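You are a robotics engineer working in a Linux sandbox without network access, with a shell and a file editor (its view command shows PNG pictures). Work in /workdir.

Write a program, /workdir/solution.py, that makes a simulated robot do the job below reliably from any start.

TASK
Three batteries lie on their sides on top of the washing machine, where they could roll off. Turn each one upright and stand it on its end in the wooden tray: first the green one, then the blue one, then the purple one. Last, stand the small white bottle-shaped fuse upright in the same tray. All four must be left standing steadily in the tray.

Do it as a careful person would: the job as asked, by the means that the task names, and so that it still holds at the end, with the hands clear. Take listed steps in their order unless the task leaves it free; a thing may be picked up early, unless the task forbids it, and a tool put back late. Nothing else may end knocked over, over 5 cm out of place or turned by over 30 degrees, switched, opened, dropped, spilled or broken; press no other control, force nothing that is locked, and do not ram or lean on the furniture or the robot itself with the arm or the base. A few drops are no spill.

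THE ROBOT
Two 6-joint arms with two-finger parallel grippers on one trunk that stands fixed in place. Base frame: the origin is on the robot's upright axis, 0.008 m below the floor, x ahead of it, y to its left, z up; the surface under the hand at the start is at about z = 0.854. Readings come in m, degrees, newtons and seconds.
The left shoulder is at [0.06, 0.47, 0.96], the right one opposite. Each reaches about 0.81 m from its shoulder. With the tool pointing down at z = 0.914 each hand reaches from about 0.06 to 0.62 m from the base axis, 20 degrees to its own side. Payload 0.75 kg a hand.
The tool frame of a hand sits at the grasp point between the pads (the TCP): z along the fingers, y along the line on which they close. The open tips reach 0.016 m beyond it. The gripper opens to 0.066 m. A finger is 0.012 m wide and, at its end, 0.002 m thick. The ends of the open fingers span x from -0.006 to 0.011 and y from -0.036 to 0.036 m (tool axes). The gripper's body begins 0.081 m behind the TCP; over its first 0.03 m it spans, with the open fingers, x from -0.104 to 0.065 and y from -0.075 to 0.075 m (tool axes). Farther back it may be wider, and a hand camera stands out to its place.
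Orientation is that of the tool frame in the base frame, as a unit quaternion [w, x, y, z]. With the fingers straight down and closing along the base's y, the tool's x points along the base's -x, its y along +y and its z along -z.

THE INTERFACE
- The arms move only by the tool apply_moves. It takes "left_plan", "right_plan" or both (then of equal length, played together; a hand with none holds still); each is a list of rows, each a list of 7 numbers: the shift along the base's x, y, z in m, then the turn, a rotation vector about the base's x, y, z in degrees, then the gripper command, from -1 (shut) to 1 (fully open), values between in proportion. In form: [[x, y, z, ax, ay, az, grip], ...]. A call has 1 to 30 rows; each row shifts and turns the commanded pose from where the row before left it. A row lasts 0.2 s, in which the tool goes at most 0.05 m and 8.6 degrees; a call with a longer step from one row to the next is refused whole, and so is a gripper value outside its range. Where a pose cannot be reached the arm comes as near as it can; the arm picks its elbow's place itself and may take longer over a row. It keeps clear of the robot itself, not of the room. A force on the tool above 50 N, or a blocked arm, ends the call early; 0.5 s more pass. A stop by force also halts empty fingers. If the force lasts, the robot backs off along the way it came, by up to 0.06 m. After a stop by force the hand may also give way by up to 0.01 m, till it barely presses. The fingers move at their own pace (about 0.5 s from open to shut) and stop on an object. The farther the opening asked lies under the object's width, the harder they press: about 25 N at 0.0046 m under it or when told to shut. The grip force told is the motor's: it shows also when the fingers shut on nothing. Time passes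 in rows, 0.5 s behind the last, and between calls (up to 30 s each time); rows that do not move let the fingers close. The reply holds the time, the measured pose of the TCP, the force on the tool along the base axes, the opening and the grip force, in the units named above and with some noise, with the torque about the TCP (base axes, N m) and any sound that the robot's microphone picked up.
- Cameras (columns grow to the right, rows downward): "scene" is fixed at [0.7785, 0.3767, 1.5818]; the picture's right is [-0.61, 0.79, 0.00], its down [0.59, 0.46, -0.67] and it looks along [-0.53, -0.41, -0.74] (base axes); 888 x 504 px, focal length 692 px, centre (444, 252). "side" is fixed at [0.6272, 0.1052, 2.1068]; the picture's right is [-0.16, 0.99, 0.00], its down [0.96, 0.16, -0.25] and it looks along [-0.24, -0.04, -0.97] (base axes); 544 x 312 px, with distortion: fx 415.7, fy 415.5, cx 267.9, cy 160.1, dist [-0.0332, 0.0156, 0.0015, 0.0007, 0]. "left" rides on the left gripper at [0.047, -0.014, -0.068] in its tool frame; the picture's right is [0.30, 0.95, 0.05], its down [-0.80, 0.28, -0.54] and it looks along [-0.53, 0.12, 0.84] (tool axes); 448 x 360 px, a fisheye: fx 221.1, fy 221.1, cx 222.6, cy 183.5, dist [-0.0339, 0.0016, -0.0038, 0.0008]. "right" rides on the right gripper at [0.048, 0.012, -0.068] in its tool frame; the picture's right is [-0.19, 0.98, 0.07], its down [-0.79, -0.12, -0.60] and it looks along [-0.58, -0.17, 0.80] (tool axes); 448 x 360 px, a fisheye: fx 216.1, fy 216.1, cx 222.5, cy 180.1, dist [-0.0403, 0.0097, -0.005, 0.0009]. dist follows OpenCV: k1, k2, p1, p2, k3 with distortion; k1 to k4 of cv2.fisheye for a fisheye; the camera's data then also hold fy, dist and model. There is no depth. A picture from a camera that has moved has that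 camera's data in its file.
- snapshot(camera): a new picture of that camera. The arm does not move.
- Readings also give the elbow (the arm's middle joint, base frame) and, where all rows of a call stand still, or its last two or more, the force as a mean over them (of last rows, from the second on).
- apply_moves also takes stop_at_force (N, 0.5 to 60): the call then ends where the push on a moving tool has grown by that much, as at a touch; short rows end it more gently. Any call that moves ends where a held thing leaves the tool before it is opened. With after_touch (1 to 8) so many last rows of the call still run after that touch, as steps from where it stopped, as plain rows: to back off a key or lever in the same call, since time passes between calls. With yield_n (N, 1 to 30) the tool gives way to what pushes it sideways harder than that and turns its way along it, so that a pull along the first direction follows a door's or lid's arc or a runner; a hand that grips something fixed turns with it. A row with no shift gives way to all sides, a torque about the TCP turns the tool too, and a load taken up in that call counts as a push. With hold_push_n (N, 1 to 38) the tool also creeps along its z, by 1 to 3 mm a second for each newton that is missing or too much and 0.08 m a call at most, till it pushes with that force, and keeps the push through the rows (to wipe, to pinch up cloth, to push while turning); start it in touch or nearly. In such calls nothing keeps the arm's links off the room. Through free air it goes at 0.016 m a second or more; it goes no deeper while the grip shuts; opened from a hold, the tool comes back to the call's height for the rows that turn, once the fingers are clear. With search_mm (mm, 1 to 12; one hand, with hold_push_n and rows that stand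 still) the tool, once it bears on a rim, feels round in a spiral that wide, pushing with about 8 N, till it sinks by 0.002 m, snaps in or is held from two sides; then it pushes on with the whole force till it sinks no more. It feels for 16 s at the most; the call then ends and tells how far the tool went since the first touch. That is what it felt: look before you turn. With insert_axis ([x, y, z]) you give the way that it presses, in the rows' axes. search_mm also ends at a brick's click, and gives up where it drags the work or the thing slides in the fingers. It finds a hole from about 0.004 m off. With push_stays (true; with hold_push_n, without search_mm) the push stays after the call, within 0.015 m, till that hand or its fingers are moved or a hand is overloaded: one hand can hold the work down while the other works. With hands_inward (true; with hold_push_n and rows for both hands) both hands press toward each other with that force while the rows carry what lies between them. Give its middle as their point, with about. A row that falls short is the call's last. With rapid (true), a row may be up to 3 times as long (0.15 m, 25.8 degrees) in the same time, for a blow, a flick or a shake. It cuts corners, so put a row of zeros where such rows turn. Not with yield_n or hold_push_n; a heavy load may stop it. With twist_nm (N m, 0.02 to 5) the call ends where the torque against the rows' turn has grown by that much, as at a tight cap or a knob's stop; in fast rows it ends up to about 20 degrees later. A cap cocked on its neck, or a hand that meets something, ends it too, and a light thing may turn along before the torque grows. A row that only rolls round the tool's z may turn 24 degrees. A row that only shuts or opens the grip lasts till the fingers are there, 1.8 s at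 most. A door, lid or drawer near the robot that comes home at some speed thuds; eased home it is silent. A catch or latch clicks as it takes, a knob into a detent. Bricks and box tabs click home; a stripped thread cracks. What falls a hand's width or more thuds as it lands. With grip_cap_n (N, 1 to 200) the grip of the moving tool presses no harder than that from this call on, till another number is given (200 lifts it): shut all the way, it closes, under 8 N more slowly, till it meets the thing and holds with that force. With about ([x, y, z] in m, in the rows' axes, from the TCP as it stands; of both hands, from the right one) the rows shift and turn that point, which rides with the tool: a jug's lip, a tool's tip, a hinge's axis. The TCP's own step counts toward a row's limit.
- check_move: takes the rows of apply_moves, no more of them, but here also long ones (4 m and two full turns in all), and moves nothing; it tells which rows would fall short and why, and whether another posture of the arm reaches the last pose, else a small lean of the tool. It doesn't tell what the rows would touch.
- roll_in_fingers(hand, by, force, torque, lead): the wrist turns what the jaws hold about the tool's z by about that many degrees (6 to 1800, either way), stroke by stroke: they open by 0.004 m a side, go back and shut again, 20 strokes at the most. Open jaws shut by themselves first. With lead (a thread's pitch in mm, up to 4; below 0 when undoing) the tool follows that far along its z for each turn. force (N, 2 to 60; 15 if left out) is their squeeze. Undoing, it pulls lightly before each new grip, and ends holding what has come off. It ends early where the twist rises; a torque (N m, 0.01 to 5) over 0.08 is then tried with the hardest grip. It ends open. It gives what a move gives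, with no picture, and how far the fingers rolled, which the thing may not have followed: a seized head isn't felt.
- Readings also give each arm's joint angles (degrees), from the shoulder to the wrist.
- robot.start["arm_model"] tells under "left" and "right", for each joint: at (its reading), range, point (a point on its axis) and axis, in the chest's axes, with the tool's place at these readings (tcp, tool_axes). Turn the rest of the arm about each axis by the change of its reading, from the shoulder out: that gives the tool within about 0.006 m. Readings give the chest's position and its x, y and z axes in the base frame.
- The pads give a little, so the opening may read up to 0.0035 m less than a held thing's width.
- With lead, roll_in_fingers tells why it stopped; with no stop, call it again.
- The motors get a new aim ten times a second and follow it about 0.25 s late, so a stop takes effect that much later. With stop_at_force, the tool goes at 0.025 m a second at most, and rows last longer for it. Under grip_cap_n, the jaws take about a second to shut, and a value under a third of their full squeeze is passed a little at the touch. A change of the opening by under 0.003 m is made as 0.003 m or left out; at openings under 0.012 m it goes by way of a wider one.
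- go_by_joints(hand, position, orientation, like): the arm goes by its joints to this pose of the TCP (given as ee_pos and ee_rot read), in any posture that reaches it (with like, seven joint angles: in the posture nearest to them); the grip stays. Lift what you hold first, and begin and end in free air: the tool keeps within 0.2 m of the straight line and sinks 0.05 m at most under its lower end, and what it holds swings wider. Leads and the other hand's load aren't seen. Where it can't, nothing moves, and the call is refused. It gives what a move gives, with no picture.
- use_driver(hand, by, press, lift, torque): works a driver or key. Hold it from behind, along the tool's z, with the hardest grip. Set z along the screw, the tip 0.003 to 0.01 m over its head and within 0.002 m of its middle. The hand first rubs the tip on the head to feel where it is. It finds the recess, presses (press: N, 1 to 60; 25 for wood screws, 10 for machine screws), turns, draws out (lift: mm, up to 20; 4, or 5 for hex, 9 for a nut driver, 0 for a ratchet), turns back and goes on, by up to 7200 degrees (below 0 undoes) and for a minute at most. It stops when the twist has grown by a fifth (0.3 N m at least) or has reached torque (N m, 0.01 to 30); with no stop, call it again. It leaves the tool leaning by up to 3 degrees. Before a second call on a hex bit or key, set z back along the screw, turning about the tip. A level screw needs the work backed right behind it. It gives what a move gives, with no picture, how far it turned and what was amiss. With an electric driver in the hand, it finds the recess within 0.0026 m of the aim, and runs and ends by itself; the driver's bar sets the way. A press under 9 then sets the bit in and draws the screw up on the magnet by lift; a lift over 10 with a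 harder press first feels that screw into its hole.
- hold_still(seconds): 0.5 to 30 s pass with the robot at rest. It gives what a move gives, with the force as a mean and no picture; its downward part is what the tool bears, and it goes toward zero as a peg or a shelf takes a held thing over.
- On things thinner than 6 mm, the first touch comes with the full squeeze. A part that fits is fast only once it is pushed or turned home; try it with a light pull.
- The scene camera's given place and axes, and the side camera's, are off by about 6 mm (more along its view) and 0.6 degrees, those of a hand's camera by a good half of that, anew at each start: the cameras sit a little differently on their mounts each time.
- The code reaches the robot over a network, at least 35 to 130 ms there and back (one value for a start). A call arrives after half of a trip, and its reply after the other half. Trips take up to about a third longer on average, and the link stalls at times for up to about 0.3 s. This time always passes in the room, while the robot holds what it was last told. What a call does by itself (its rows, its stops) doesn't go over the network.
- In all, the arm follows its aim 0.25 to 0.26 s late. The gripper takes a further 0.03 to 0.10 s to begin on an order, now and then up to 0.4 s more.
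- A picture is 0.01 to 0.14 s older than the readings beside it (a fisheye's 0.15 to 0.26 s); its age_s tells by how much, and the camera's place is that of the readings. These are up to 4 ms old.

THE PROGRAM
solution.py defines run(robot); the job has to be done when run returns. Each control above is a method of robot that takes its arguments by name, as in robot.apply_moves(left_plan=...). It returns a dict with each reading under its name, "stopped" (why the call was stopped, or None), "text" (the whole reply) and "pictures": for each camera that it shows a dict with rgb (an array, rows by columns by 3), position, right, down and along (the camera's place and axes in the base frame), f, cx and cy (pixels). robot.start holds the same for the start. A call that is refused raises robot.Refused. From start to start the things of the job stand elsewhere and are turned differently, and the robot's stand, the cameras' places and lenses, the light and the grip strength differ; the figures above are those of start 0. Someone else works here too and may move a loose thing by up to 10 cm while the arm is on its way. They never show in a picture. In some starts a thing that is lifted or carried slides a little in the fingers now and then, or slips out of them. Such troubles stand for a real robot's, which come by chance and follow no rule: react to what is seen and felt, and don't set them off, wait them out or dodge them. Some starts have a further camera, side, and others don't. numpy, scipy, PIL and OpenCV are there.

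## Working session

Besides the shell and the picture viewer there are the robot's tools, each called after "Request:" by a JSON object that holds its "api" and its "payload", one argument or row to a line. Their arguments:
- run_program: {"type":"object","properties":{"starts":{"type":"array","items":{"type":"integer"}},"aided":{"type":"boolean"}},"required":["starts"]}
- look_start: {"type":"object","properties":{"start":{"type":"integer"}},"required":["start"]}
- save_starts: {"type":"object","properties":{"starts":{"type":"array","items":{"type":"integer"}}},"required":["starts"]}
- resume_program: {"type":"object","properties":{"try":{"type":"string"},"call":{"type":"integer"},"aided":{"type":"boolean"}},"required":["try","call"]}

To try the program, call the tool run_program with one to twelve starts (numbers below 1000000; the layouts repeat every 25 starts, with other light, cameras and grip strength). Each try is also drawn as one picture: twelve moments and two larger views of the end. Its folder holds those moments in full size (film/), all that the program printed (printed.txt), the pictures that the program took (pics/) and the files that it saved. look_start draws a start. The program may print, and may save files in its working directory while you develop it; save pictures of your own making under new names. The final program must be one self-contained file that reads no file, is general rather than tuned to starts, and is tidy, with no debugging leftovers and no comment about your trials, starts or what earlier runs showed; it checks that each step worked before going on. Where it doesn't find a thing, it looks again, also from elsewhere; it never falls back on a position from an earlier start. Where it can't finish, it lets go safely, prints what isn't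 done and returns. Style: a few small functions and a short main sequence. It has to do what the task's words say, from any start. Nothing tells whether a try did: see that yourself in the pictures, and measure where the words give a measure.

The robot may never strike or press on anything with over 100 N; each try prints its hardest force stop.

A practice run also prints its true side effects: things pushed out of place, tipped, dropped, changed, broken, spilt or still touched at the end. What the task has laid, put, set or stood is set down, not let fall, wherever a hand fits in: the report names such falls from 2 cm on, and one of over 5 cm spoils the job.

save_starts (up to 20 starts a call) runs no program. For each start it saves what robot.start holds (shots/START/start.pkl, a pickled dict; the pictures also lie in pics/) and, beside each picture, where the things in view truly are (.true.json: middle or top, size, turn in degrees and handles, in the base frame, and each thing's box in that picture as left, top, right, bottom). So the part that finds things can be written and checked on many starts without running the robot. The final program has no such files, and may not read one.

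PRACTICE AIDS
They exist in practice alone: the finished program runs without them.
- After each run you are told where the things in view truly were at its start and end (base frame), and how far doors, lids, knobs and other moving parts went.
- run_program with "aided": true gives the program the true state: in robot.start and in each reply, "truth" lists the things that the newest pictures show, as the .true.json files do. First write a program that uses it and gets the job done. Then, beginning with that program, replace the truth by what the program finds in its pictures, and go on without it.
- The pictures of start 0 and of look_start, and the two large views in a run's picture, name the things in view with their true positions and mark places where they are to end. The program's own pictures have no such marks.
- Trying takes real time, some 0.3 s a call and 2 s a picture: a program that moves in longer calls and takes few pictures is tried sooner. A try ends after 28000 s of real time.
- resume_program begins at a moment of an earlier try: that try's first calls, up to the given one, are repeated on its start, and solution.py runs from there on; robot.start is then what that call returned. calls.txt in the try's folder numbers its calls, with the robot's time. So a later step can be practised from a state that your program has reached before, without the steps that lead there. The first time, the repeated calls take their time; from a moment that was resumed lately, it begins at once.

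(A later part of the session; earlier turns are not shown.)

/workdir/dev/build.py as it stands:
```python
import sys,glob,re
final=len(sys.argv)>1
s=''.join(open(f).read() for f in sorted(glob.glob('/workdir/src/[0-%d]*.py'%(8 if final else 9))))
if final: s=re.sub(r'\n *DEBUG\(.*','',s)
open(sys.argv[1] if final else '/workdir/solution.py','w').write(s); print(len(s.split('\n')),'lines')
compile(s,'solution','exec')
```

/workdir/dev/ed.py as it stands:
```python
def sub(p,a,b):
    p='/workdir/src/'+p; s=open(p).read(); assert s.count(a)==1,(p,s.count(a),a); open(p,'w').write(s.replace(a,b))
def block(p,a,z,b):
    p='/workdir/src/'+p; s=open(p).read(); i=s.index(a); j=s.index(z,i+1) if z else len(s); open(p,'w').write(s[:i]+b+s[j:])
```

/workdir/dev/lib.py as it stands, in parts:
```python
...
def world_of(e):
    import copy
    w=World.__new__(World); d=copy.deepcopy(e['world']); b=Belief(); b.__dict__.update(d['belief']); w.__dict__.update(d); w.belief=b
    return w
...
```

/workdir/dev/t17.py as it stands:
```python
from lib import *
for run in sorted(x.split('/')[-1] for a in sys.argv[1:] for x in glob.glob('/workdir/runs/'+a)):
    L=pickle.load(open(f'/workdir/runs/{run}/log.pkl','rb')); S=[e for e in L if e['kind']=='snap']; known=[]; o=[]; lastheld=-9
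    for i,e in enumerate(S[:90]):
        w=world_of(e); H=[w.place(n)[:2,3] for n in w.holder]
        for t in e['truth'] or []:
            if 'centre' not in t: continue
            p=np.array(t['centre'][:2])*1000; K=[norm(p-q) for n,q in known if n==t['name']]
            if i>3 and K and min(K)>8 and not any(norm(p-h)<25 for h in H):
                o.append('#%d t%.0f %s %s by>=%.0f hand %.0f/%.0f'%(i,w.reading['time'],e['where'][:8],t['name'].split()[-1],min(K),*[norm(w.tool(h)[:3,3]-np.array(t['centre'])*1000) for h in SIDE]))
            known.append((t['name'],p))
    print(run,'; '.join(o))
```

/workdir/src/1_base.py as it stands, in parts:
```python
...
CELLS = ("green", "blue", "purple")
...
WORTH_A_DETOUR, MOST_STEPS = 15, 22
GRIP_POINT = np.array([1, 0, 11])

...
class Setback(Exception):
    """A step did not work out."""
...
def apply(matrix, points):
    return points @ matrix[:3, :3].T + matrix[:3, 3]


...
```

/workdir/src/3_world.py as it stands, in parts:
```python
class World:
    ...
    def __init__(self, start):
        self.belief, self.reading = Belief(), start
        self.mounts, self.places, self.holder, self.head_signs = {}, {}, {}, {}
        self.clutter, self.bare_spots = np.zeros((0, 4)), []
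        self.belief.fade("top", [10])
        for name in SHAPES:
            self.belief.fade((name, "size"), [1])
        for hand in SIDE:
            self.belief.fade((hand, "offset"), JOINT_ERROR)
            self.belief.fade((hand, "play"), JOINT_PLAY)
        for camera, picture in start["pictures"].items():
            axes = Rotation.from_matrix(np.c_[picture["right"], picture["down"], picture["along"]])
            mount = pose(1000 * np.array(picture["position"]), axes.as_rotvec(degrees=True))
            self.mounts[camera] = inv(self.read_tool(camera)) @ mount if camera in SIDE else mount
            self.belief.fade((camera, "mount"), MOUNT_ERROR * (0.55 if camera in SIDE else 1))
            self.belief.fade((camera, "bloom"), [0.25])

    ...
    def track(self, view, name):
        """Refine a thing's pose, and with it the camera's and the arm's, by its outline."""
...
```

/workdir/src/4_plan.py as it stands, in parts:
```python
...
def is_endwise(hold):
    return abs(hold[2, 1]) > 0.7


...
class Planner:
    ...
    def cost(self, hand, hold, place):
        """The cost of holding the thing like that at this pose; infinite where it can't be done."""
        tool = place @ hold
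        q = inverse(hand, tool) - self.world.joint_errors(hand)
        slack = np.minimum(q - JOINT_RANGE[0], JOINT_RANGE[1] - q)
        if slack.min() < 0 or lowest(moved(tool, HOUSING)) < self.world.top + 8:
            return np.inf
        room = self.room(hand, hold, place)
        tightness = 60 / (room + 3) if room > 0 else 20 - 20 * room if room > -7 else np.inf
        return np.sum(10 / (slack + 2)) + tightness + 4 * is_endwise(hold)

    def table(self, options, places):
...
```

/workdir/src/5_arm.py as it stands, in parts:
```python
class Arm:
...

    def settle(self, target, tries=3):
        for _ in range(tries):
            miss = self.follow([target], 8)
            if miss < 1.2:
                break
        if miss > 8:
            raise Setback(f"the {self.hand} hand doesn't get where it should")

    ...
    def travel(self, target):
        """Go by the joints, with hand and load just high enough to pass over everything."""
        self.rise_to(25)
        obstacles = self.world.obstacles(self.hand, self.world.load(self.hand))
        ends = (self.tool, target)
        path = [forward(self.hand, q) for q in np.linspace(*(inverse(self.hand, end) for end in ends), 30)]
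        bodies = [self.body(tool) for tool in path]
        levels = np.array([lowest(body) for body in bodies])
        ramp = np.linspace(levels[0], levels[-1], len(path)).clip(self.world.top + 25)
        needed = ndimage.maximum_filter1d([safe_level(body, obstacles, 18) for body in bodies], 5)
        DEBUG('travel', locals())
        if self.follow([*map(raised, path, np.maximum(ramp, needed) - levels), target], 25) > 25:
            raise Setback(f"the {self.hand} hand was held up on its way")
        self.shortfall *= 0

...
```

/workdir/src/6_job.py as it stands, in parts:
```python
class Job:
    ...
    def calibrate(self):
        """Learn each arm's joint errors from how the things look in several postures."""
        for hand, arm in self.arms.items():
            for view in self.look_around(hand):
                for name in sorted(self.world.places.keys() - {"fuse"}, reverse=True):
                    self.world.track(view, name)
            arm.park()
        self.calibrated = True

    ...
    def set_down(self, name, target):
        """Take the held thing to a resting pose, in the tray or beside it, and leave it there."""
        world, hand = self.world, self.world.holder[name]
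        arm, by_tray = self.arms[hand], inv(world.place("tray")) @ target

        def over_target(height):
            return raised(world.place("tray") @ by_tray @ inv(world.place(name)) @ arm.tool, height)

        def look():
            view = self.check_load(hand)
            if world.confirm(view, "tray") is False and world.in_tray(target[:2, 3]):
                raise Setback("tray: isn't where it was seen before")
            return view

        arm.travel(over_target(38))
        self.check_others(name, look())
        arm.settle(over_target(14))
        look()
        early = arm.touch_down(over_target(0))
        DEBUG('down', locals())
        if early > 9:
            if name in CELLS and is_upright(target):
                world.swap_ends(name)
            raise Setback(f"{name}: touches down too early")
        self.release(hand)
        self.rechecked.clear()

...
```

View /workdir/pics/a.png

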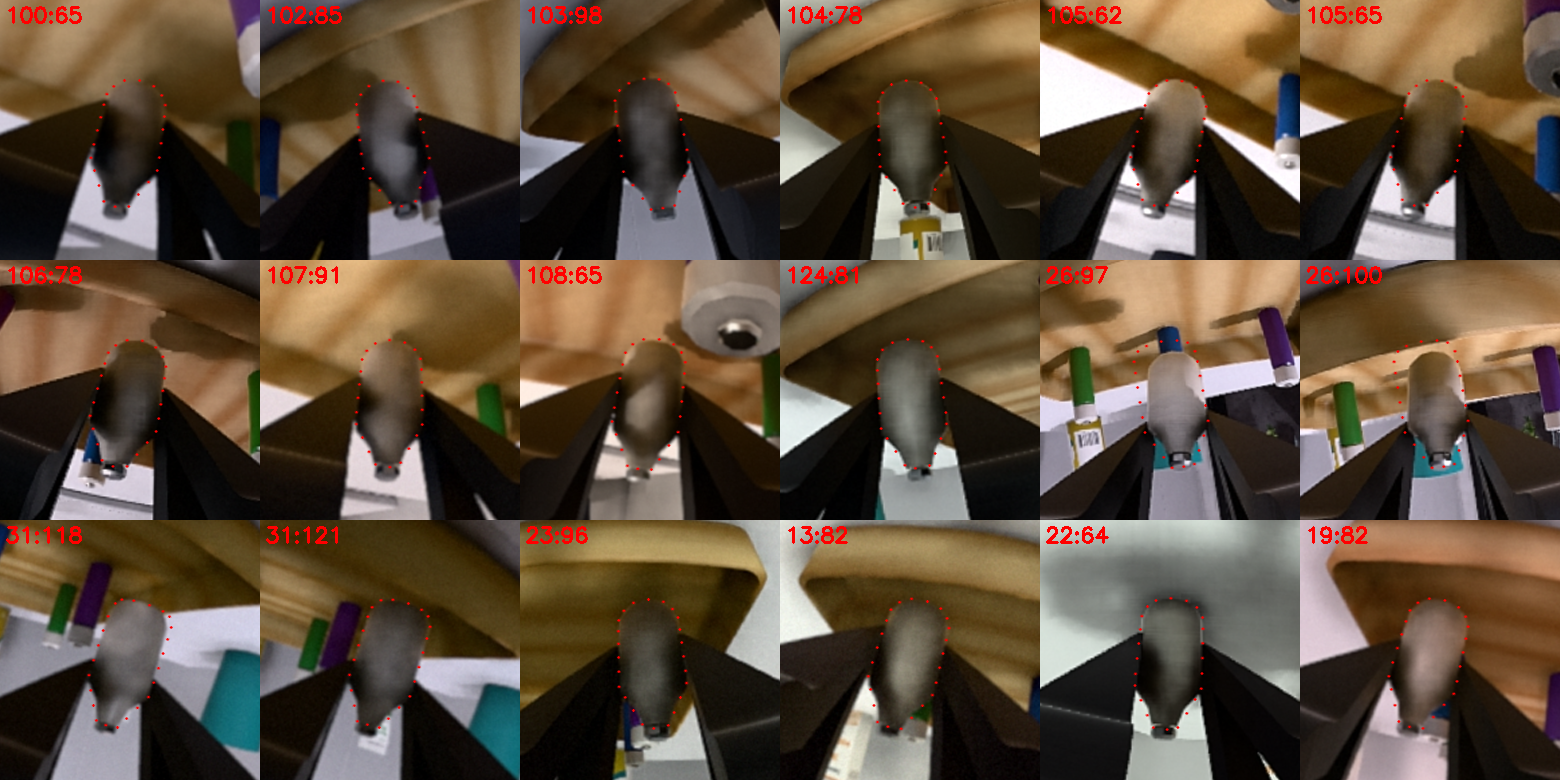

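```bash
cd /workdir/dev && python3 - <<'E'
from ed import *
sub('3_world.py','self.clutter, self.bare_spots = np.zeros((0, 4)), []','self.clutter, self.bare_spots, self.snags = np.zeros((0, 4)), [], []')
sub('1_base.py','GRIP_POINT = np.array([1, 0, 11])','GRIP_POINT, PALM = np.array([1, 0, 11]), np.array([0, 0, -80])')
sub('4_plan.py','''        return np.sum(10 / (slack + 2)) + tightness + 4 * is_endwise(hold)
''','''        snags = sum(norm(apply(tool, PALM) - snag) < 50 for snag in self.world.snags)
        return np.sum(10 / (slack + 2)) + tightness + 4 * is_endwise(hold) + 12 * snags
''')
sub('5_arm.py','''    def settle(self, target, tries=3):''','''    def snag(self, doing):
        """Note where the hand has met something unforeseen, so that it is sent another way."""
        self.world.snags.append(apply(self.tool, PALM))
        return Setback(f"the {self.hand} hand was held up while {doing}")

    def settle(self, target, tries=3):''')
sub('5_arm.py','''raise Setback(f"the {self.hand} hand doesn't get where it should")''','''raise self.snag("closing in")''')
sub('5_arm.py','''raise Setback(f"the {self.hand} hand was held up on its way")''','''raise self.snag("on its way")''')
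sub('6_job.py','''raise Setback(f"{name}: touches down too early")''','''raise arm.snag(f"setting down {name}")''')
sub('6_job.py','''                for name in sorted(self.world.places.keys() - {"fuse"}, reverse=True):
                    self.world.track(view, name)
''','''                for name in ("tray", *CELLS):
                    if name in self.world.places:
                        self.world.track(view, name)
''')
E
sed -i 's/w.belief=b$/w.belief=b; w.__dict__.setdefault("snags",[])/' lib.py
cd .. && awk 'length>105 {print FILENAME": "FNR": "length}' src/[1-6]*.py; grep -n "keys()" src/[1-6]*.py; python3 dev/build.py
```

```text
src/3_world.py: 128: 107
src/3_world.py: 187: 106
src/3_world.py: 194: 113
src/4_plan.py: 91: 112
src/5_arm.py: 107: 107
src/6_job.py: 194: 108
src/3_world.py:89:        for other in self.places.keys() - {name}:
src/3_world.py:191:        for cell in self.places.keys() & CELLS if name == "fuse" else ():
src/6_job.py:59:        for other in self.world.places.keys() - self.rechecked - {name}:
1198 lines
```

Request:
{"api": "run_program", "payload": {
  "starts": [109,110,111,112,113,114,115,116,117,118,119,120]
}}

```text
start 109: the program ran to its end; ended at 304 s after 187 calls; force stops 0; side effects: none; picture: runs/015_start109/film.png
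truly, at the start (base frame, m): rechargeable cell middle [0.41, 0.24, 0.846], turned -147.0 degrees; peg tray top [0.515, 0.126, 0.842], turned -75.0 degrees; rechargeable cell middle [0.343, 0.039, 0.846], turned -5.0 degrees; rechargeable cell middle [0.401, 0.353, 0.846], turned -130.0 degrees; bottle fuse middle [0.353, -0.022, 0.86], turned -61.0 degrees; washing machine power button middle [0.263, -0.109, 0.793], slid to -0.0 (shut 0.0, open 0.003); peg tray middle [0.515, 0.126, 0.851], turned -75.0 degrees; washing machine start button middle [0.266, -0.148, 0.793], slid to -0.0 (shut 0.0, open 0.003); washing machine program dial middle [0.237, 0.122, 0.79], turned to -24.0 degrees (shut -120.0, open 120.0); gel for burns tube middle [0.586, 0.339, 0.895], turned -52.0 degrees; soap drawer middle [0.324, 0.312, 0.771], slid to 0.0 (shut 0.0, open 0.19)
truly, at the end (base frame, m): rechargeable cell middle [0.58, 0.111, 0.867], turned 88.0 degrees; peg tray top [0.515, 0.126, 0.842], turned -75.0 degrees; rechargeable cell middle [0.566, 0.169, 0.867], turned 119.0 degrees; rechargeable cell middle [0.507, 0.155, 0.867], turned 8.0 degrees; bottle fuse middle [0.524, 0.097, 0.864], turned -65.0 degrees; soap drawer middle [0.324, 0.312, 0.771], slid to 0.0 (shut 0.0, open 0.19); washing machine start button middle [0.266, -0.148, 0.793], slid to -0.0 (shut 0.0, open 0.003); dryer water tank middle [0.427, -0.385, 0.782], turned -85.0 degrees; washing machine power button middle [0.263, -0.109, 0.793], slid to -0.0 (shut 0.0, open 0.003); washing machine program dial middle [0.237, 0.122, 0.79], turned to -24.0 degrees (shut -120.0, open 120.0); gel for burns tube middle [0.586, 0.339, 0.895], turned -52.0 degrees; peg tray middle [0.515, 0.126, 0.851],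 turned -75.0 degrees; tumble dryer program dial middle [0.285, -0.607, 0.787], turned to -100.0 degrees (shut -100.0, open 100.0)
truly, parts that move: washing machine power button slides from 0 (shut) to 3 (open) mm: -0 at the start, -0 to -0 on the way, -0 at the end; washing machine start button slides from 0 (shut) to 3 (open) mm: -0 at the start, -0 to -0 on the way, -0 at the end; washing machine program dial turns from -120 (shut) to 120 (open) degrees: -24 at the start, -24 to -24 on the way, -24 at the end; soap drawer slides from 0 (shut) to 190 (open) mm: 0 at the start, 0 to 0 on the way, 0 at the end; tumble dryer program dial turns from -100 (shut) to 100 (open) degrees: -100 at the start, -100 to -100 on the way, -100 at the end; washing machine door turns from 0 (shut) to 125 (open) degrees: 0 at the start, 0 to 0 on the way, 0 at the end

start 110: the program ran to its end; ended at 296 s after 184 calls; force stops 0; side effects: none; picture: runs/015_start110/film.png
truly, at the start (base frame, m): rechargeable cell middle [0.409, 0.053, 0.856], turned -108.0 degrees; peg tray top [0.545, -0.029, 0.852], turned -98.0 degrees; rechargeable cell middle [0.422, -0.111, 0.856], turned 109.0 degrees; rechargeable cell middle [0.394, 0.194, 0.856], turned 59.0 degrees; bottle fuse middle [0.405, -0.072, 0.869], turned -141.0 degrees; washing machine program dial middle [0.297, 0.018, 0.799], turned to -24.0 degrees (shut -120.0, open 120.0); dryer water tank middle [0.376, -0.518, 0.791], turned -97.0 degrees; soap drawer middle [0.422, 0.185, 0.781], slid to 0.0 (shut 0.0, open 0.19); washing machine start button middle [0.269, -0.253, 0.802], slid to -0.0 (shut 0.0, open 0.003); peg tray middle [0.545, -0.029, 0.861], turned -98.0 degrees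; washing machine power button middle [0.274, -0.213, 0.802], slid to -0.0 (shut 0.0, open 0.003); artificial blossom tree middle [0.465, -0.618, 1.475], turned -96.0 degrees; tumble dryer program dial middle [0.19, -0.705, 0.796], turned to -100.0 degrees (shut -100.0, open 100.0)
truly, at the end (base frame, m): rechargeable cell middle [0.606, -0.005, 0.877], turned 39.0 degrees; peg tray top [0.545, -0.029, 0.852], turned -98.0 degrees; rechargeable cell middle [0.603, -0.068, 0.877], turned 149.0 degrees; rechargeable cell middle [0.551, 0.004, 0.877], turned 10.0 degrees; bottle fuse middle [0.541, -0.059, 0.873], turned -59.0 degrees; washing machine start button middle [0.269, -0.253, 0.802], slid to -0.0 (shut 0.0, open 0.003); washing machine power button middle [0.274, -0.213, 0.802], slid to -0.0 (shut 0.0, open 0.003); soap drawer middle [0.422, 0.185, 0.781], slid to 0.0 (shut 0.0, open 0.19); dryer water tank middle [0.376, -0.518, 0.791], turned -97.0 degrees; washing machine program dial middle [0.297, 0.018, 0.799], turned to -24.0 degrees (shut -120.0, open 120.0); peg tray middle [0.545, -0.029, 0.861], turned -98.0 degrees
truly, parts that move: washing machine program dial turns from -120 (shut) to 120 (open) degrees: -24 at the start, -24 to -24 on the way, -24 at the end; soap drawer slides from 0 (shut) to 190 (open) mm: 0 at the start, 0 to 0 on the way, 0 at the end; washing machine start button slides from 0 (shut) to 3 (open) mm: -0 at the start, -0 to -0 on the way, -0 at the end; washing machine power button slides from 0 (shut) to 3 (open) mm: -0 at the start, -0 to -0 on the way, -0 at the end; tumble dryer program dial turns from -100 (shut) to 100 (open) degrees: -100 at the start, -100 to -100 on the way, -100 at the end; washing machine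 door turns from 0 (shut) to 125 (open) degrees: 0 at the start, 0 to 0 on the way, 0 at the end

start 111: the program ran to its end; ended at 258 s after 156 calls; force stops 0; side effects: none; picture: runs/015_start111/film.png
truly, at the start (base frame, m): rechargeable cell middle [0.357, 0.279, 0.853], turned 157.0 degrees; peg tray top [0.535, 0.075, 0.849], turned -68.0 degrees; rechargeable cell middle [0.371, 0.079, 0.853], turned -136.0 degrees; rechargeable cell middle [0.393, 0.198, 0.853], turned -165.0 degrees; bottle fuse middle [0.365, -0.017, 0.867], turned -50.0 degrees; washing machine program dial middle [0.267, 0.069, 0.797], turned to -24.0 degrees (shut -120.0, open 120.0); washing machine power button middle [0.286, -0.162, 0.8], slid to -0.0 (shut 0.0, open 0.003); washing machine start button middle [0.288, -0.202, 0.8], slid to -0.0 (shut 0.0, open 0.003); soap drawer middle [0.361, 0.256, 0.778], slid to 0.0 (shut 0.0, open 0.19); peg tray middle [0.535, 0.075, 0.858], turned -68.0 degrees; lid middle [0.778, 0.231, 1.035], turned -133.0 degrees
truly, at the end (base frame, m): rechargeable cell middle [0.602, 0.069, 0.874], turned 80.0 degrees; peg tray top [0.535, 0.075, 0.849], turned -68.0 degrees; rechargeable cell middle [0.579, 0.126, 0.874], turned 30.0 degrees; rechargeable cell middle [0.526, 0.103, 0.874], turned 20.0 degrees; bottle fuse middle [0.548, 0.045, 0.871], turned -98.0 degrees; washing machine start button middle [0.288, -0.202, 0.8], slid to -0.0 (shut 0.0, open 0.003); washing machine power button middle [0.286, -0.162, 0.8], slid to -0.0 (shut 0.0, open 0.003); soap drawer middle [0.361, 0.256, 0.778], slid to 0.0 (shut 0.0, open 0.19); dryer water tank middle [0.441, -0.444, 0.789], turned -87.0 degrees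; washing machine program dial middle [0.267, 0.069, 0.797], turned to -24.0 degrees (shut -120.0, open 120.0); peg tray middle [0.535, 0.075, 0.858], turned -68.0 degrees; tumble dryer program dial middle [0.291, -0.661, 0.794], turned to -100.0 degrees (shut -100.0, open 100.0)
truly, parts that move: washing machine program dial turns from -120 (shut) to 120 (open) degrees: -24 at the start, -24 to -24 on the way, -24 at the end; washing machine power button slides from 0 (shut) to 3 (open) mm: -0 at the start, -0 to -0 on the way, -0 at the end; washing machine start button slides from 0 (shut) to 3 (open) mm: -0 at the start, -0 to -0 on the way, -0 at the end; soap drawer slides from 0 (shut) to 190 (open) mm: 0 at the start, 0 to 0 on the way, 0 at the end; tumble dryer program dial turns from -100 (shut) to 100 (open) degrees: -100 at the start, -100 to -100 on the way, -100 at the end; washing machine door turns from 0 (shut) to 125 (open) degrees: 0 at the start, 0 to 0 on the way, 0 at the end

start 112: the program ran to its end; ended at 292 s after 187 calls; force stops 0; side effects: none; picture: runs/015_start112/film.png
truly, at the start (base frame, m): rechargeable cell middle [0.449, 0.298, 0.862], turned 179.0 degrees; peg tray top [0.536, 0.061, 0.858], turned -83.0 degrees; rechargeable cell middle [0.384, 0.216, 0.862], turned 78.0 degrees; rechargeable cell middle [0.366, -0.071, 0.862], turned -136.0 degrees; bottle fuse middle [0.564, -0.09, 0.875], turned -95.0 degrees; washing machine program dial middle [0.283, 0.06, 0.805], turned to -24.0 degrees (shut -120.0, open 120.0); washing machine power button middle [0.3, -0.172, 0.808], slid to -0.0 (shut 0.0, open 0.003); washing machine start button middle [0.301, -0.212, 0.808], slid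 to -0.0 (shut 0.0, open 0.003); soap drawer middle [0.377, 0.246, 0.787], slid to 0.0 (shut 0.0, open 0.19); peg tray middle [0.536, 0.061, 0.867], turned -83.0 degrees
truly, at the end (base frame, m): rechargeable cell middle [0.596, 0.041, 0.883], turned 50.0 degrees; peg tray top [0.536, 0.061, 0.858], turned -83.0 degrees; rechargeable cell middle [0.592, 0.099, 0.883], turned 20.0 degrees; rechargeable cell middle [0.533, 0.094, 0.883], turned 9.0 degrees; bottle fuse middle [0.538, 0.031, 0.879], turned 174.0 degrees; washing machine start button middle [0.301, -0.212, 0.808], slid to -0.0 (shut 0.0, open 0.003); washing machine power button middle [0.3, -0.172, 0.808], slid to -0.0 (shut 0.0, open 0.003); soap drawer middle [0.377, 0.246, 0.787], slid to 0.0 (shut 0.0, open 0.19); dryer water tank middle [0.453, -0.454, 0.797], turned -87.0 degrees; washing machine program dial middle [0.283, 0.06, 0.805], turned to -24.0 degrees (shut -120.0, open 120.0); peg tray middle [0.536, 0.061, 0.867], turned -83.0 degrees; tumble dryer program dial middle [0.302, -0.67, 0.802], turned to -100.0 degrees (shut -100.0, open 100.0)
truly, parts that move: washing machine program dial turns from -120 (shut) to 120 (open) degrees: -24 at the start, -24 to -24 on the way, -24 at the end; washing machine power button slides from 0 (shut) to 3 (open) mm: -0 at the start, -0 to -0 on the way, -0 at the end; washing machine start button slides from 0 (shut) to 3 (open) mm: -0 at the start, -0 to -0 on the way, -0 at the end; soap drawer slides from 0 (shut) to 190 (open) mm: 0 at the start, 0 to 0 on the way, 0 at the end; tumble dryer program dial turns from -100 (shut) to 100 (open) degrees: -100 at the start, -100 to -100 on the way, -100 at the end; washing machine door turns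 from 0 (shut) to 125 (open) degrees: 0 at the start, 0 to 0 on the way, 0 at the end

start 113: the program ran to its end; ended at 349 s after 210 calls; force stops 0; side effects: none; picture: runs/015_start113/film.png
truly, at the start (base frame, m): rechargeable cell middle [0.437, -0.046, 0.859], turned 38.0 degrees; peg tray top [0.608, 0.047, 0.855], turned -92.0 degrees; rechargeable cell middle [0.419, 0.293, 0.859], turned 100.0 degrees; rechargeable cell middle [0.452, 0.121, 0.859], turned -144.0 degrees; bottle fuse middle [0.564, -0.045, 0.872], turned -100.0 degrees; washing machine power button middle [0.322, -0.151, 0.805], slid to -0.0 (shut 0.0, open 0.003); washing machine start button middle [0.319, -0.191, 0.805], slid to -0.0 (shut 0.0, open 0.003); washing machine program dial middle [0.335, 0.08, 0.802], turned to -24.0 degrees (shut -120.0, open 120.0); soap drawer middle [0.454, 0.253, 0.784], slid to 0.0 (shut 0.0, open 0.19); peg tray middle [0.608, 0.047, 0.864], turned -92.0 degrees
truly, at the end (base frame, m): rechargeable cell middle [0.607, 0.016, 0.88], turned 120.0 degrees; peg tray top [0.61, 0.046, 0.855], turned -91.0 degrees; rechargeable cell middle [0.668, 0.077, 0.88], turned 50.0 degrees; rechargeable cell middle [0.549, 0.077, 0.88], turned 100.0 degrees; bottle fuse middle [0.544, 0.019, 0.876], turned -114.0 degrees; washing machine start button middle [0.319, -0.191, 0.805], slid to -0.0 (shut 0.0, open 0.003); washing machine power button middle [0.322, -0.151, 0.805], slid to -0.0 (shut 0.0, open 0.003); dryer water tank middle [0.437, -0.452, 0.794], turned -95.0 degrees; soap drawer middle [0.454, 0.253, 0.784], slid to 0.0 (shut 0.0, open 0.19); washing machine program dial middle [0.335, 0.08, 0.802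], turned to -24.0 degrees (shut -120.0, open 120.0); tumble dryer program dial middle [0.259, -0.646, 0.799], turned to -100.0 degrees (shut -100.0, open 100.0)
truly, parts that move: washing machine power button slides from 0 (shut) to 3 (open) mm: -0 at the start, -0 to -0 on the way, -0 at the end; washing machine start button slides from 0 (shut) to 3 (open) mm: -0 at the start, -0 to -0 on the way, -0 at the end; washing machine program dial turns from -120 (shut) to 120 (open) degrees: -24 at the start, -24 to -24 on the way, -24 at the end; soap drawer slides from 0 (shut) to 190 (open) mm: 0 at the start, 0 to 0 on the way, 0 at the end; tumble dryer program dial turns from -100 (shut) to 100 (open) degrees: -100 at the start, -100 to -100 on the way, -100 at the end; washing machine door turns from 0 (shut) to 125 (open) degrees: 0 at the start, 0 to 0 on the way, 0 at the end

start 114: the program ran to its end; ended at 309 s after 194 calls; force stops 0; side effects: none; picture: runs/015_start114/film.png
truly, at the start (base frame, m): rechargeable cell middle [0.392, -0.156, 0.855], turned 111.0 degrees; peg tray top [0.541, -0.043, 0.852], turned -91.0 degrees; recycling stand middle [-2.234, -1.306, 0.352], turned -95.0 degrees; rechargeable cell middle [0.47, 0.075, 0.855], turned 170.0 degrees; rechargeable cell middle [0.469, 0.203, 0.855], turned -81.0 degrees; bottle fuse middle [0.496, -0.163, 0.869], turned 26.0 degrees; washing machine program dial middle [0.284, 0.001, 0.799], turned to -24.0 degrees (shut -120.0, open 120.0); soap drawer middle [0.404, 0.172, 0.78], slid to 0.0 (shut 0.0, open 0.19); washing machine power button middle [0.267, -0.23, 0.802], slid to -0.0 (shut 0.0, open 0.003); washing machine start button middle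 [0.263, -0.27, 0.802], slid to -0.0 (shut 0.0, open 0.003); peg tray middle [0.541, -0.043, 0.861], turned -91.0 degrees; beaker middle [0.744, 0.151, 0.896], turned 178.0 degrees
truly, at the end (base frame, m): rechargeable cell middle [0.602, -0.073, 0.877], turned -145.0 degrees; peg tray top [0.541, -0.043, 0.852], turned -91.0 degrees; recycling stand middle [-2.234, -1.306, 0.352], turned -95.0 degrees; rechargeable cell middle [0.6, -0.014, 0.877], turned 30.0 degrees; rechargeable cell middle [0.544, -0.012, 0.877], turned 21.0 degrees; bottle fuse middle [0.541, -0.072, 0.873], turned 32.0 degrees; washing machine start button middle [0.263, -0.27, 0.802], slid to -0.0 (shut 0.0, open 0.003); washing machine power button middle [0.267, -0.23, 0.802], slid to -0.0 (shut 0.0, open 0.003); soap drawer middle [0.404, 0.172, 0.78], slid to 0.0 (shut 0.0, open 0.19); dryer water tank middle [0.379, -0.532, 0.791], turned -95.0 degrees; washing machine program dial middle [0.284, 0.001, 0.799], turned to -24.0 degrees (shut -120.0, open 120.0); peg tray middle [0.541, -0.043, 0.861], turned -91.0 degrees
truly, parts that move: washing machine program dial turns from -120 (shut) to 120 (open) degrees: -24 at the start, -24 to -24 on the way, -24 at the end; soap drawer slides from 0 (shut) to 190 (open) mm: 0 at the start, 0 to 0 on the way, 0 at the end; washing machine power button slides from 0 (shut) to 3 (open) mm: -0 at the start, -0 to -0 on the way, -0 at the end; washing machine start button slides from 0 (shut) to 3 (open) mm: -0 at the start, -0 to -0 on the way, -0 at the end; washing machine door turns from 0 (shut) to 125 (open) degrees: 0 at the start, 0 to 0 on the way, 0 at the end
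Setback - green: isn't where it was seen before

start 115: the program ran to its end; ended at 232 s after 150 calls; force stops 0; side effects: none; picture: runs/015_start115/film.png
truly, at the start (base frame, m): rechargeable cell middle [0.385, 0.177, 0.86], turned 53.0 degrees; peg tray top [0.561, 0.083, 0.856], turned -94.0 degrees; rechargeable cell middle [0.397, 0.05, 0.86], turned -172.0 degrees; rechargeable cell middle [0.375, 0.253, 0.86], turned 57.0 degrees; bottle fuse middle [0.432, -0.107, 0.874], turned -158.0 degrees; washing machine power button middle [0.307, -0.136, 0.807], slid to -0.0 (shut 0.0, open 0.003); washing machine start button middle [0.306, -0.176, 0.807], slid to -0.0 (shut 0.0, open 0.003); washing machine program dial middle [0.304, 0.096, 0.804], turned to -24.0 degrees (shut -120.0, open 120.0); soap drawer middle [0.41, 0.276, 0.785], slid to 0.0 (shut 0.0, open 0.19); peg tray middle [0.561, 0.083, 0.865], turned -94.0 degrees; box of plasters middle [0.647, 0.304, 0.905], turned -30.0 degrees
truly, at the end (base frame, m): rechargeable cell middle [0.625, 0.11, 0.881], turned 100.0 degrees; peg tray top [0.561, 0.083, 0.856], turned -94.0 degrees; recycling stand middle [-2.098, -1.413, 0.357], turned -90.0 degrees; rechargeable cell middle [0.619, 0.05, 0.881], turned 71.0 degrees; rechargeable cell middle [0.502, 0.118, 0.881], turned 99.0 degrees; bottle fuse middle [0.559, 0.054, 0.878], turned 176.0 degrees; washing machine start button middle [0.306, -0.176, 0.807], slid to -0.0 (shut 0.0, open 0.003); washing machine power button middle [0.307, -0.136, 0.807], slid to -0.0 (shut 0.0, open 0.003); soap drawer middle [0.41, 0.276, 0.785], slid to 0.0 (shut 0.0, open 0.19); dryer water tank middle [0.443, -0.427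, 0.796], turned -91.0 degrees; washing machine program dial middle [0.304, 0.096, 0.804], turned to -24.0 degrees (shut -120.0, open 120.0); box of plasters middle [0.647, 0.304, 0.905], turned -30.0 degrees; tumble dryer program dial middle [0.278, -0.634, 0.801], turned to -100.0 degrees (shut -100.0, open 100.0); peg tray middle [0.561, 0.083, 0.865], turned -94.0 degrees
truly, parts that move: washing machine power button slides from 0 (shut) to 3 (open) mm: -0 at the start, -0 to -0 on the way, -0 at the end; washing machine start button slides from 0 (shut) to 3 (open) mm: -0 at the start, -0 to -0 on the way, -0 at the end; washing machine program dial turns from -120 (shut) to 120 (open) degrees: -24 at the start, -24 to -24 on the way, -24 at the end; soap drawer slides from 0 (shut) to 190 (open) mm: 0 at the start, 0 to 0 on the way, 0 at the end; tumble dryer program dial turns from -100 (shut) to 100 (open) degrees: -100 at the start, -100 to -100 on the way, -100 at the end; washing machine door turns from 0 (shut) to 125 (open) degrees: 0 at the start, 0 to 0 on the way, 0 at the end

start 116: the program ran to its end; ended at 386 s after 242 calls; force stops 0; side effects: none; picture: runs/015_start116/film.png
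truly, at the start (base frame, m): rechargeable cell middle [0.38, 0.285, 0.856], turned -114.0 degrees; peg tray top [0.548, 0.091, 0.853], turned -75.0 degrees; recycling stand middle [-1.978, -1.61, 0.353], turned -85.0 degrees; rechargeable cell middle [0.386, -0.053, 0.856], turned 130.0 degrees; rechargeable cell middle [0.372, 0.165, 0.856], turned -56.0 degrees; bottle fuse middle [0.514, -0.03, 0.87], turned -128.0 degrees; washing machine power button middle [0.312, -0.137, 0.803], slid to -0.0 (shut 0.0, open 0.003); soap drawer middle [0.381, 0.282, 0.781], slid to 0.0 (shut 0.0, open 0.19); washing machine start button middle [0.315, -0.177, 0.803], slid to -0.0 (shut 0.0, open 0.003); washing machine program dial middle [0.29, 0.094, 0.8], turned to -24.0 degrees (shut -120.0, open 120.0); peg tray middle [0.548, 0.091, 0.862], turned -75.0 degrees
truly, at the end (base frame, m): rechargeable cell middle [0.614, 0.077, 0.878], turned 123.0 degrees; peg tray top [0.548, 0.091, 0.853], turned -75.0 degrees; recycling stand middle [-1.978, -1.61, 0.353], turned -85.0 degrees; rechargeable cell middle [0.598, 0.137, 0.878], turned 30.0 degrees; rechargeable cell middle [0.54, 0.121, 0.878], turned 11.0 degrees; bottle fuse middle [0.556, 0.061, 0.874], turned -133.0 degrees; washing machine start button middle [0.315, -0.177, 0.803], slid to -0.0 (shut 0.0, open 0.003); soap drawer middle [0.381, 0.282, 0.781], slid to 0.0 (shut 0.0, open 0.19); washing machine power button middle [0.312, -0.137, 0.803], slid to -0.0 (shut 0.0, open 0.003); dryer water tank middle [0.455, -0.423, 0.792], turned -88.0 degrees; washing machine program dial middle [0.29, 0.094, 0.8], turned to -24.0 degrees (shut -120.0, open 120.0); peg tray middle [0.548, 0.091, 0.862], turned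 -75.0 degrees; tumble dryer program dial middle [0.325, -0.636, 0.797], turned to -100.0 degrees (shut -100.0, open 100.0)
truly, parts that move: washing machine power button slides from 0 (shut) to 3 (open) mm: -0 at the start, -0 to -0 on the way, -0 at the end; soap drawer slides from 0 (shut) to 190 (open) mm: 0 at the start, 0 to 0 on the way, 0 at the end; washing machine start button slides from 0 (shut) to 3 (open) mm: -0 at the start, -0 to -0 on the way, -0 at the end; washing machine program dial turns from -120 (shut) to 120 (open) degrees: -24 at the start, -24 to -24 on the way, -24 at the end; tumble dryer program dial turns from -100 (shut) to 100 (open) degrees: -100 at the start, -100 to -100 on the way, -100 at the end; washing machine door turns from 0 (shut) to 125 (open) degrees: 0 at the start, 0 to 0 on the way, 0 at the end
Setback - green: isn't where it was seen before
Setback - the left arm was stopped: stopped in row 7 (left hand): the held thing left the tool; the commanded pose is now the measured one

start 117: the program ran to its end; ended at 250 s after 158 calls; force stops 0; side effects: none; picture: runs/015_start117/film.png
truly, at the start (base frame, m): rechargeable cell middle [0.39, 0.11, 0.845], turned -175.0 degrees; peg tray top [0.594, 0.041, 0.841], turned -100.0 degrees; rechargeable cell middle [0.459, 0.294, 0.845], turned -70.0 degrees; rechargeable cell middle [0.448, 0.084, 0.845], turned 149.0 degrees; bottle fuse middle [0.436, -0.036, 0.859], turned -114.0 degrees; washing machine power button middle [0.302, -0.134, 0.792], slid to -0.0 (shut 0.0, open 0.003); washing machine start button middle [0.297, -0.174, 0.792], slid to -0.0 (shut 0.0, open 0.003); washing machine program dial middle [0.322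, 0.097, 0.789], turned to -24.0 degrees (shut -120.0, open 120.0); lid middle [0.625, 0.238, 1.027], turned 120.0 degrees; peg tray middle [0.594, 0.041, 0.85], turned -100.0 degrees; furniture polish can middle [0.625, 0.238, 0.935], turned 120.0 degrees; soap drawer middle [0.446, 0.265, 0.77], slid to 0.0 (shut 0.0, open 0.19); dryer water tank middle [0.407, -0.438, 0.781], turned -97.0 degrees; lid middle [0.781, -0.147, 1.027], turned -156.0 degrees
truly, at the end (base frame, m): rechargeable cell middle [0.658, 0.061, 0.866], turned 80.0 degrees; peg tray top [0.594, 0.04, 0.841], turned -100.0 degrees; rechargeable cell middle [0.601, 0.071, 0.866], turned 90.0 degrees; rechargeable cell middle [0.54, 0.079, 0.866], turned 89.0 degrees; bottle fuse middle [0.529, 0.021, 0.863], turned -118.0 degrees; washing machine start button middle [0.297, -0.174, 0.792], slid to -0.0 (shut 0.0, open 0.003); washing machine power button middle [0.302, -0.134, 0.792], slid to -0.0 (shut 0.0, open 0.003); dryer water tank middle [0.407, -0.438, 0.781], turned -97.0 degrees; soap drawer middle [0.446, 0.265, 0.77], slid to 0.0 (shut 0.0, open 0.19); washing machine program dial middle [0.322, 0.097, 0.789], turned to -24.0 degrees (shut -120.0, open 120.0); lid middle [0.625, 0.238, 1.027], turned 120.0 degrees; furniture polish can middle [0.625, 0.238, 0.935], turned 120.0 degrees; tumble dryer program dial middle [0.223, -0.627, 0.786], turned to -100.0 degrees (shut -100.0, open 100.0)
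truly, parts that move: washing machine power button slides from 0 (shut) to 3 (open) mm: -0 at the start, -0 to -0 on the way, -0 at the end; washing machine start button slides from 0 (shut) to 3 (open) mm: -0 at the start, -0 to -0 on the way, -0 at the end; washing machine program dial turns from -120 (shut) to 120 (open) degrees: -24 at the start, -24 to -24 on the way, -24 at the end; soap drawer slides from 0 (shut) to 190 (open) mm: 0 at the start, 0 to 0 on the way, 0 at the end; tumble dryer program dial turns from -100 (shut) to 100 (open) degrees: -100 at the start, -100 to -100 on the way, -100 at the end; washing machine door turns from 0 (shut) to 125 (open) degrees: 0 at the start, 0 to 0 on the way, 0 at the end

start 118: the program ran to its end; ended at 301 s after 184 calls; force stops 0; side effects: none; picture: runs/015_start118/film.png
truly, at the start (base frame, m): rechargeable cell middle [0.483, 0.113, 0.853], turned -78.0 degrees; peg tray top [0.574, -0.069, 0.85], turned -86.0 degrees; rechargeable cell middle [0.547, 0.032, 0.853], turned -96.0 degrees; rechargeable cell middle [0.527, -0.178, 0.853], turned 48.0 degrees; bottle fuse middle [0.437, -0.171, 0.867], turned 96.0 degrees; washing machine power button middle [0.304, -0.268, 0.8], slid to -0.0 (shut 0.0, open 0.003); washing machine start button middle [0.3, -0.308, 0.8], slid to -0.0 (shut 0.0, open 0.003); washing machine program dial middle [0.32, -0.037, 0.797], turned to -24.0 degrees (shut -120.0, open 120.0); soap drawer middle [0.439, 0.135, 0.778], slid to 0.0 (shut 0.0, open 0.19); peg tray middle [0.574, -0.069, 0.859], turned -86.0 degrees
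truly, at the end (base frame, m): rechargeable cell middle [0.573, -0.038, 0.875], turned 41.0 degrees; peg tray top [0.574, -0.069, 0.85], turned -86.0 degrees; rechargeable cell middle [0.509, -0.041, 0.875], turned 11.0 degrees; rechargeable cell middle [0.577, -0.1, 0.875], turned -180.0 degrees; bottle fuse middle [0.516, -0.104, 0.871], turned 75.0 degrees; washing machine start button middle [0.3, -0.308, 0.8], slid to -0.0 (shut 0.0, open 0.003); washing machine power button middle [0.304, -0.268, 0.8], slid to -0.0 (shut 0.0, open 0.003); soap drawer middle [0.439, 0.135, 0.778], slid to 0.0 (shut 0.0, open 0.19); washing machine program dial middle [0.32, -0.037, 0.797], turned to -24.0 degrees (shut -120.0, open 120.0); dryer water tank middle [0.416, -0.57, 0.789], turned -95.0 degrees; peg tray middle [0.574, -0.069, 0.859], turned -86.0 degrees
truly, parts that move: washing machine power button slides from 0 (shut) to 3 (open) mm: -0 at the start, -0 to -0 on the way, -0 at the end; washing machine start button slides from 0 (shut) to 3 (open) mm: -0 at the start, -0 to -0 on the way, -0 at the end; washing machine program dial turns from -120 (shut) to 120 (open) degrees: -24 at the start, -24 to -24 on the way, -24 at the end; soap drawer slides from 0 (shut) to 190 (open) mm: 0 at the start, 0 to 0 on the way, 0 at the end; washing machine door turns from 0 (shut) to 125 (open) degrees: 0 at the start, 0 to 0 on the way, 0 at the end

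start 119: the program ran to its end; ended at 298 s after 189 calls; force stops 0; side effects: none; picture: runs/015_start119/film.png
truly, at the start (base frame, m): rechargeable cell middle [0.381, 0.137, 0.856], turned -134.0 degrees; peg tray top [0.551, 0.036, 0.853], turned -91.0 degrees; recycling stand middle [-2.2, -1.315, 0.353], turned -93.0 degrees; rechargeable cell middle [0.389, -0.124, 0.856], turned -5.0 degrees; rechargeable cell middle [0.496, 0.243, 0.856], turned -102.0 degrees; bottle fuse middle [0.429, -0.118, 0.87], turned -148.0 degrees; washing machine power button middle [0.268, -0.165, 0.803], slid to -0.0 (shut 0.0, open 0.003); washing machine start button middle [0.266, -0.205, 0.803], slid to -0.0 (shut 0.0, open 0.003); washing machine program dial middle [0.278, 0.067, 0.8], turned to -24.0 degrees (shut -120.0, open 120.0); peg tray middle [0.551, 0.036, 0.861], turned -91.0 degrees; soap drawer middle [0.392, 0.241, 0.781], slid to 0.0 (shut 0.0, open 0.19); lid middle [0.747, -0.163, 0.972], turned -76.0 degrees; stain powder tub middle [0.747, -0.163, 0.911], turned -76.0 degrees; beaker middle [0.704, 0.213, 0.897], turned -27.0 degrees
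truly, at the end (base frame, m): rechargeable cell middle [0.609, 0.007, 0.878], turned 50.0 degrees; peg tray top [0.551, 0.036, 0.853], turned -91.0 degrees; recycling stand middle [-2.2, -1.315, 0.353], turned -93.0 degrees; rechargeable cell middle [0.55, 0.004, 0.878], turned 159.0 degrees; rechargeable cell middle [0.552, 0.069, 0.878], turned 0.0 degrees; bottle fuse middle [0.49, 0.067, 0.874], turned -84.0 degrees; washing machine start button middle [0.266, -0.205, 0.803], slid to -0.0 (shut 0.0, open 0.003); washing machine power button middle [0.268, -0.165, 0.803], slid to -0.0 (shut 0.0, open 0.003); soap drawer middle [0.392, 0.241, 0.781], slid to 0.0 (shut 0.0, open 0.19); dryer water tank middle [0.389, -0.463, 0.792], turned -94.0 degrees; washing machine program dial middle [0.278, 0.067, 0.8], turned to -24.0 degrees (shut -120.0, open 120.0); peg tray middle [0.551, 0.036, 0.861], turned -91.0 degrees; tumble dryer program dial middle [0.214, -0.661, 0.797], turned to -100.0 degrees (shut -100.0, open 100.0)
truly, parts that move: washing machine power button slides from 0 (shut) to 3 (open) mm: -0 at the start, -0 to -0 on the way, -0 at the end; washing machine start button slides from 0 (shut) to 3 (open) mm: -0 at the start, -0 to -0 on the way, -0 at the end; washing machine program dial turns from -120 (shut) to 120 (open) degrees: -24 at the start, -24 to -24 on the way, -24 at the end; soap drawer slides from 0 (shut) to 190 (open) mm: 0 at the start, 0 to 0 on the way, 0 at the end; tumble dryer program dial turns from -100 (shut) to 100 (open) degrees: -100 at the start, -100 to -100 on the way, -100 at the end; washing machine door turns from 0 (shut) to 125 (open) degrees: 0 at the start, 0 to 0 on the way, 0 at the end
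Setback - fuse: seems to have been moved

start 120: the program ran to its end; ended at 359 s after 211 calls; force stops 0; side effects: none; picture: runs/015_start120/film.png
truly, at the start (base frame, m): rechargeable cell middle [0.39, 0.077, 0.845], turned -139.0 degrees; peg tray top [0.524, -0.013, 0.842], turned -86.0 degrees; recycling stand middle [-2.209, -1.353, 0.342], turned -93.0 degrees; rechargeable cell middle [0.356, 0.247, 0.845], turned -8.0 degrees; rechargeable cell middle [0.339, -0.067, 0.845], turned 28.0 degrees; bottle fuse middle [0.403, -0.101, 0.859], turned -55.0 degrees; washing machine power button middle [0.264, -0.212, 0.792], slid to -0.0 (shut 0.0, open 0.003); washing machine program dial middle [0.274, 0.02, 0.789], turned to -24.0 degrees (shut -120.0, open 120.0); soap drawer middle [0.39, 0.194, 0.77], slid to 0.0 (shut 0.0, open 0.19); washing machine start button middle [0.261, -0.252, 0.792], slid to -0.0 (shut 0.0, open 0.003); peg tray middle [0.524, -0.013, 0.85], turned -86.0 degrees
truly, at the end (base frame, m): rechargeable cell middle [0.583, 0.023, 0.867], turned 21.0 degrees; peg tray top [0.525, -0.013, 0.842], turned -86.0 degrees; recycling stand middle [-2.209, -1.353, 0.342], turned -93.0 degrees; rechargeable cell middle [0.587, -0.038, 0.867], turned 70.0 degrees; rechargeable cell middle [0.526, -0.045, 0.867], turned 180.0 degrees; bottle fuse middle [0.462, 0.013, 0.863], turned -51.0 degrees; washing machine start button middle [0.261, -0.252, 0.792], slid to -0.0 (shut 0.0, open 0.003); washing machine power button middle [0.264, -0.212, 0.792], slid to -0.0 (shut 0.0, open 0.003); soap drawer middle [0.39, 0.194, 0.77], slid to 0.0 (shut 0.0, open 0.19); dryer water tank middle [0.383,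 -0.511, 0.781], turned -94.0 degrees; washing machine program dial middle [0.274, 0.02, 0.789], turned to -24.0 degrees (shut -120.0, open 120.0); peg tray middle [0.525, -0.013, 0.85], turned -86.0 degrees
truly, parts that move: washing machine power button slides from 0 (shut) to 3 (open) mm: -0 at the start, -0 to -0 on the way, -0 at the end; washing machine program dial turns from -120 (shut) to 120 (open) degrees: -24 at the start, -24 to -24 on the way, -24 at the end; soap drawer slides from 0 (shut) to 190 (open) mm: 0 at the start, 0 to 0 on the way, 0 at the end; washing machine start button slides from 0 (shut) to 3 (open) mm: -0 at the start, -0 to -0 on the way, -0 at the end; washing machine door turns from 0 (shut) to 125 (open) degrees: 0 at the start, 0 to 0 on the way, 0 at the end
```

```bash
cd /workdir && python3 dev/build.py keep/v2.py && cp -r src keep/src3 && cd dev && python3 t17.py '01[0-5]_*' 2>&1 | cut -c1-220 | head -70; grep -B14 -A8 "left the tool" ../runs/015_start116/trace.txt | grep -v "^#.*\(scene\|side\)" | cut -c1-200 | head -40
```

```text
1084 lines
010_start10 
010_start11 
010_start12 
010_start13 #4 t13 calibrat beaker by>=276 hand 441/689; #31 t137 set_down cell by>=27 hand 117/470; #31 t137 set_down tray by>=30 hand 96/503
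010_start14 #7 t24 calibrat plasters by>=219 hand 440/525
010_start15 
010_start16 
010_start7 #38 t172 pick fuse by>=99 hand 81/303
010_start8 
010_start9 #18 t73 pick cell by>=86 hand 98/550
011_start11 #18 t70 pick cell by>=68 hand 86/633
011_start13 #4 t13 calibrat beaker by>=276 hand 441/689
011_start17 #5 t19 calibrat can by>=415 hand 385/538; #5 t19 calibrat lid by>=415 hand 394/531
011_start18 
011_start19 
011_start20 #32 t126 pick cell by>=74 hand 109/515
011_start21 #5 t18 calibrat beaker by>=342 hand 385/537
011_start22 #4 t13 calibrat beaker by>=169 hand 358/693
011_start23 
011_start24 
012_start100 
012_start101 
012_start102 
012_start103 
012_start104 
012_start105 
012_start106 
012_start107 
012_start108 
012_start124 
013_start25 #37 t136 survey cell by>=38 hand 292/445; #74 t260 survey fuse by>=28 hand 413/309
013_start26 #65 t257 survey cell by>=33 hand 300/522; #88 t339 survey fuse by>=36 hand 455/358
013_start27 #4 t14 calibrat beaker by>=219 hand 355/564; #5 t19 calibrat beaker by>=163 hand 383/524; #18 t73 pick cell by>=90 hand 118/533; #65 t234 survey cell by>=16 hand 429/446
013_start29 #37 t150 survey cell by>=43 hand 250/512; #88 t332 survey fuse by>=92 hand 401/385
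013_start30 #18 t70 pick cell by>=27 hand 81/620; #18 t70 pick cell by>=46 hand 141/688; #19 t70 pick/che cell by>=8 hand 149/696; #44 t146 survey cell by>=91 hand 327/535; #81 t274 survey fuse by>=49 hand 415/397
013_start31 #18 t76 pick cell by>=67 hand 86/490; #72 t263 survey cell by>=19 hand 290/476
013_start34 #32 t118 pick cell by>=69 hand 82/456; #72 t265 survey cell by>=67 hand 207/571
013_start37 #23 t96 survey cell by>=190 hand 382/588; #27 t108 pick cell by>=78 hand 110/643; #28 t108 pick/che cell by>=8 hand 117/648
015_start109 
015_start110 
015_start111 
015_start112 
015_start113 
015_start114 
015_start115 
015_start116 
015_start117 
015_start118 
015_start119 
015_start120 
   offsets [2.2 -0.1 -0.0 -6.1 -1.2 -1.2] [-0.4 0.7 -0.9 0.9 0.6 3.9] sizes [-0.6 -0.2 0.4 -0.4 0.4]
MOVE green left cost 6 tilt -42 -> [616.0 80.0]T open 27
    travel level max 164
    pick/travel l rows 22 err [-0.1 0.2 -2.4] [1.0 2.2 -0.2]
#38 t=137 left pick fin 32/32 fin 32/36
    pick/settle l rows 5 err [0.5 -0.6 2.2] [0.1 -0.1 0.2]
    pick/settle l rows 1 err [-0.1 0.1 -0.1] [-0.1 -0.1 0.1]
#41 t=142 left pick gre 34/37(+0.5+1.0)
    pick/settle l rows 3 err [-0.2 -0.0 0.3] [-0.1 -0.0 -0.2]
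    gap 13.3
#42 t=146 left check_load gre 29/29
    in hand [11.2 0.0 21.5] pivot -132.7 skew 0.2 gap 13.3 at [543.2 269.3 857.6] tilt 89.4
    !! ['stopped in row 7 (left hand): the held thing left the tool; the commanded pose is now the measured one']
>> Setback - the left arm was stopped: stopped in row 7 (left hand): the held thing left the tool; the commanded pose is now the measured one
    survey/park/rise_to l rows 5 err [-3.1 0.3 -14.0] [0.1 1.6 0.2]
    survey/park/rise_to l rows 2 err [1.5 -0.2 -0.2] [-0.0 0.1 -0.3]
    travel level max 160
    survey/park/travel l rows 22 err [1.0 2.0 3.8] [0.3 1.1 -1.3]
#45 t=161 left survey fin 21/23 fin 32/35
#46 t=161 right survey fin 32/34 fin 31/32 tra 152/160 tra 160/160 tra 160/160 tra 127/135 gre 48/48(+2.0+0.4) gre 35/48(+0.9+0.3) gre 40/47(+1.3+1.6) gre 21/25(+0.5-0.2) blu 40/48(+0.4+2.6) blu 44/48
```

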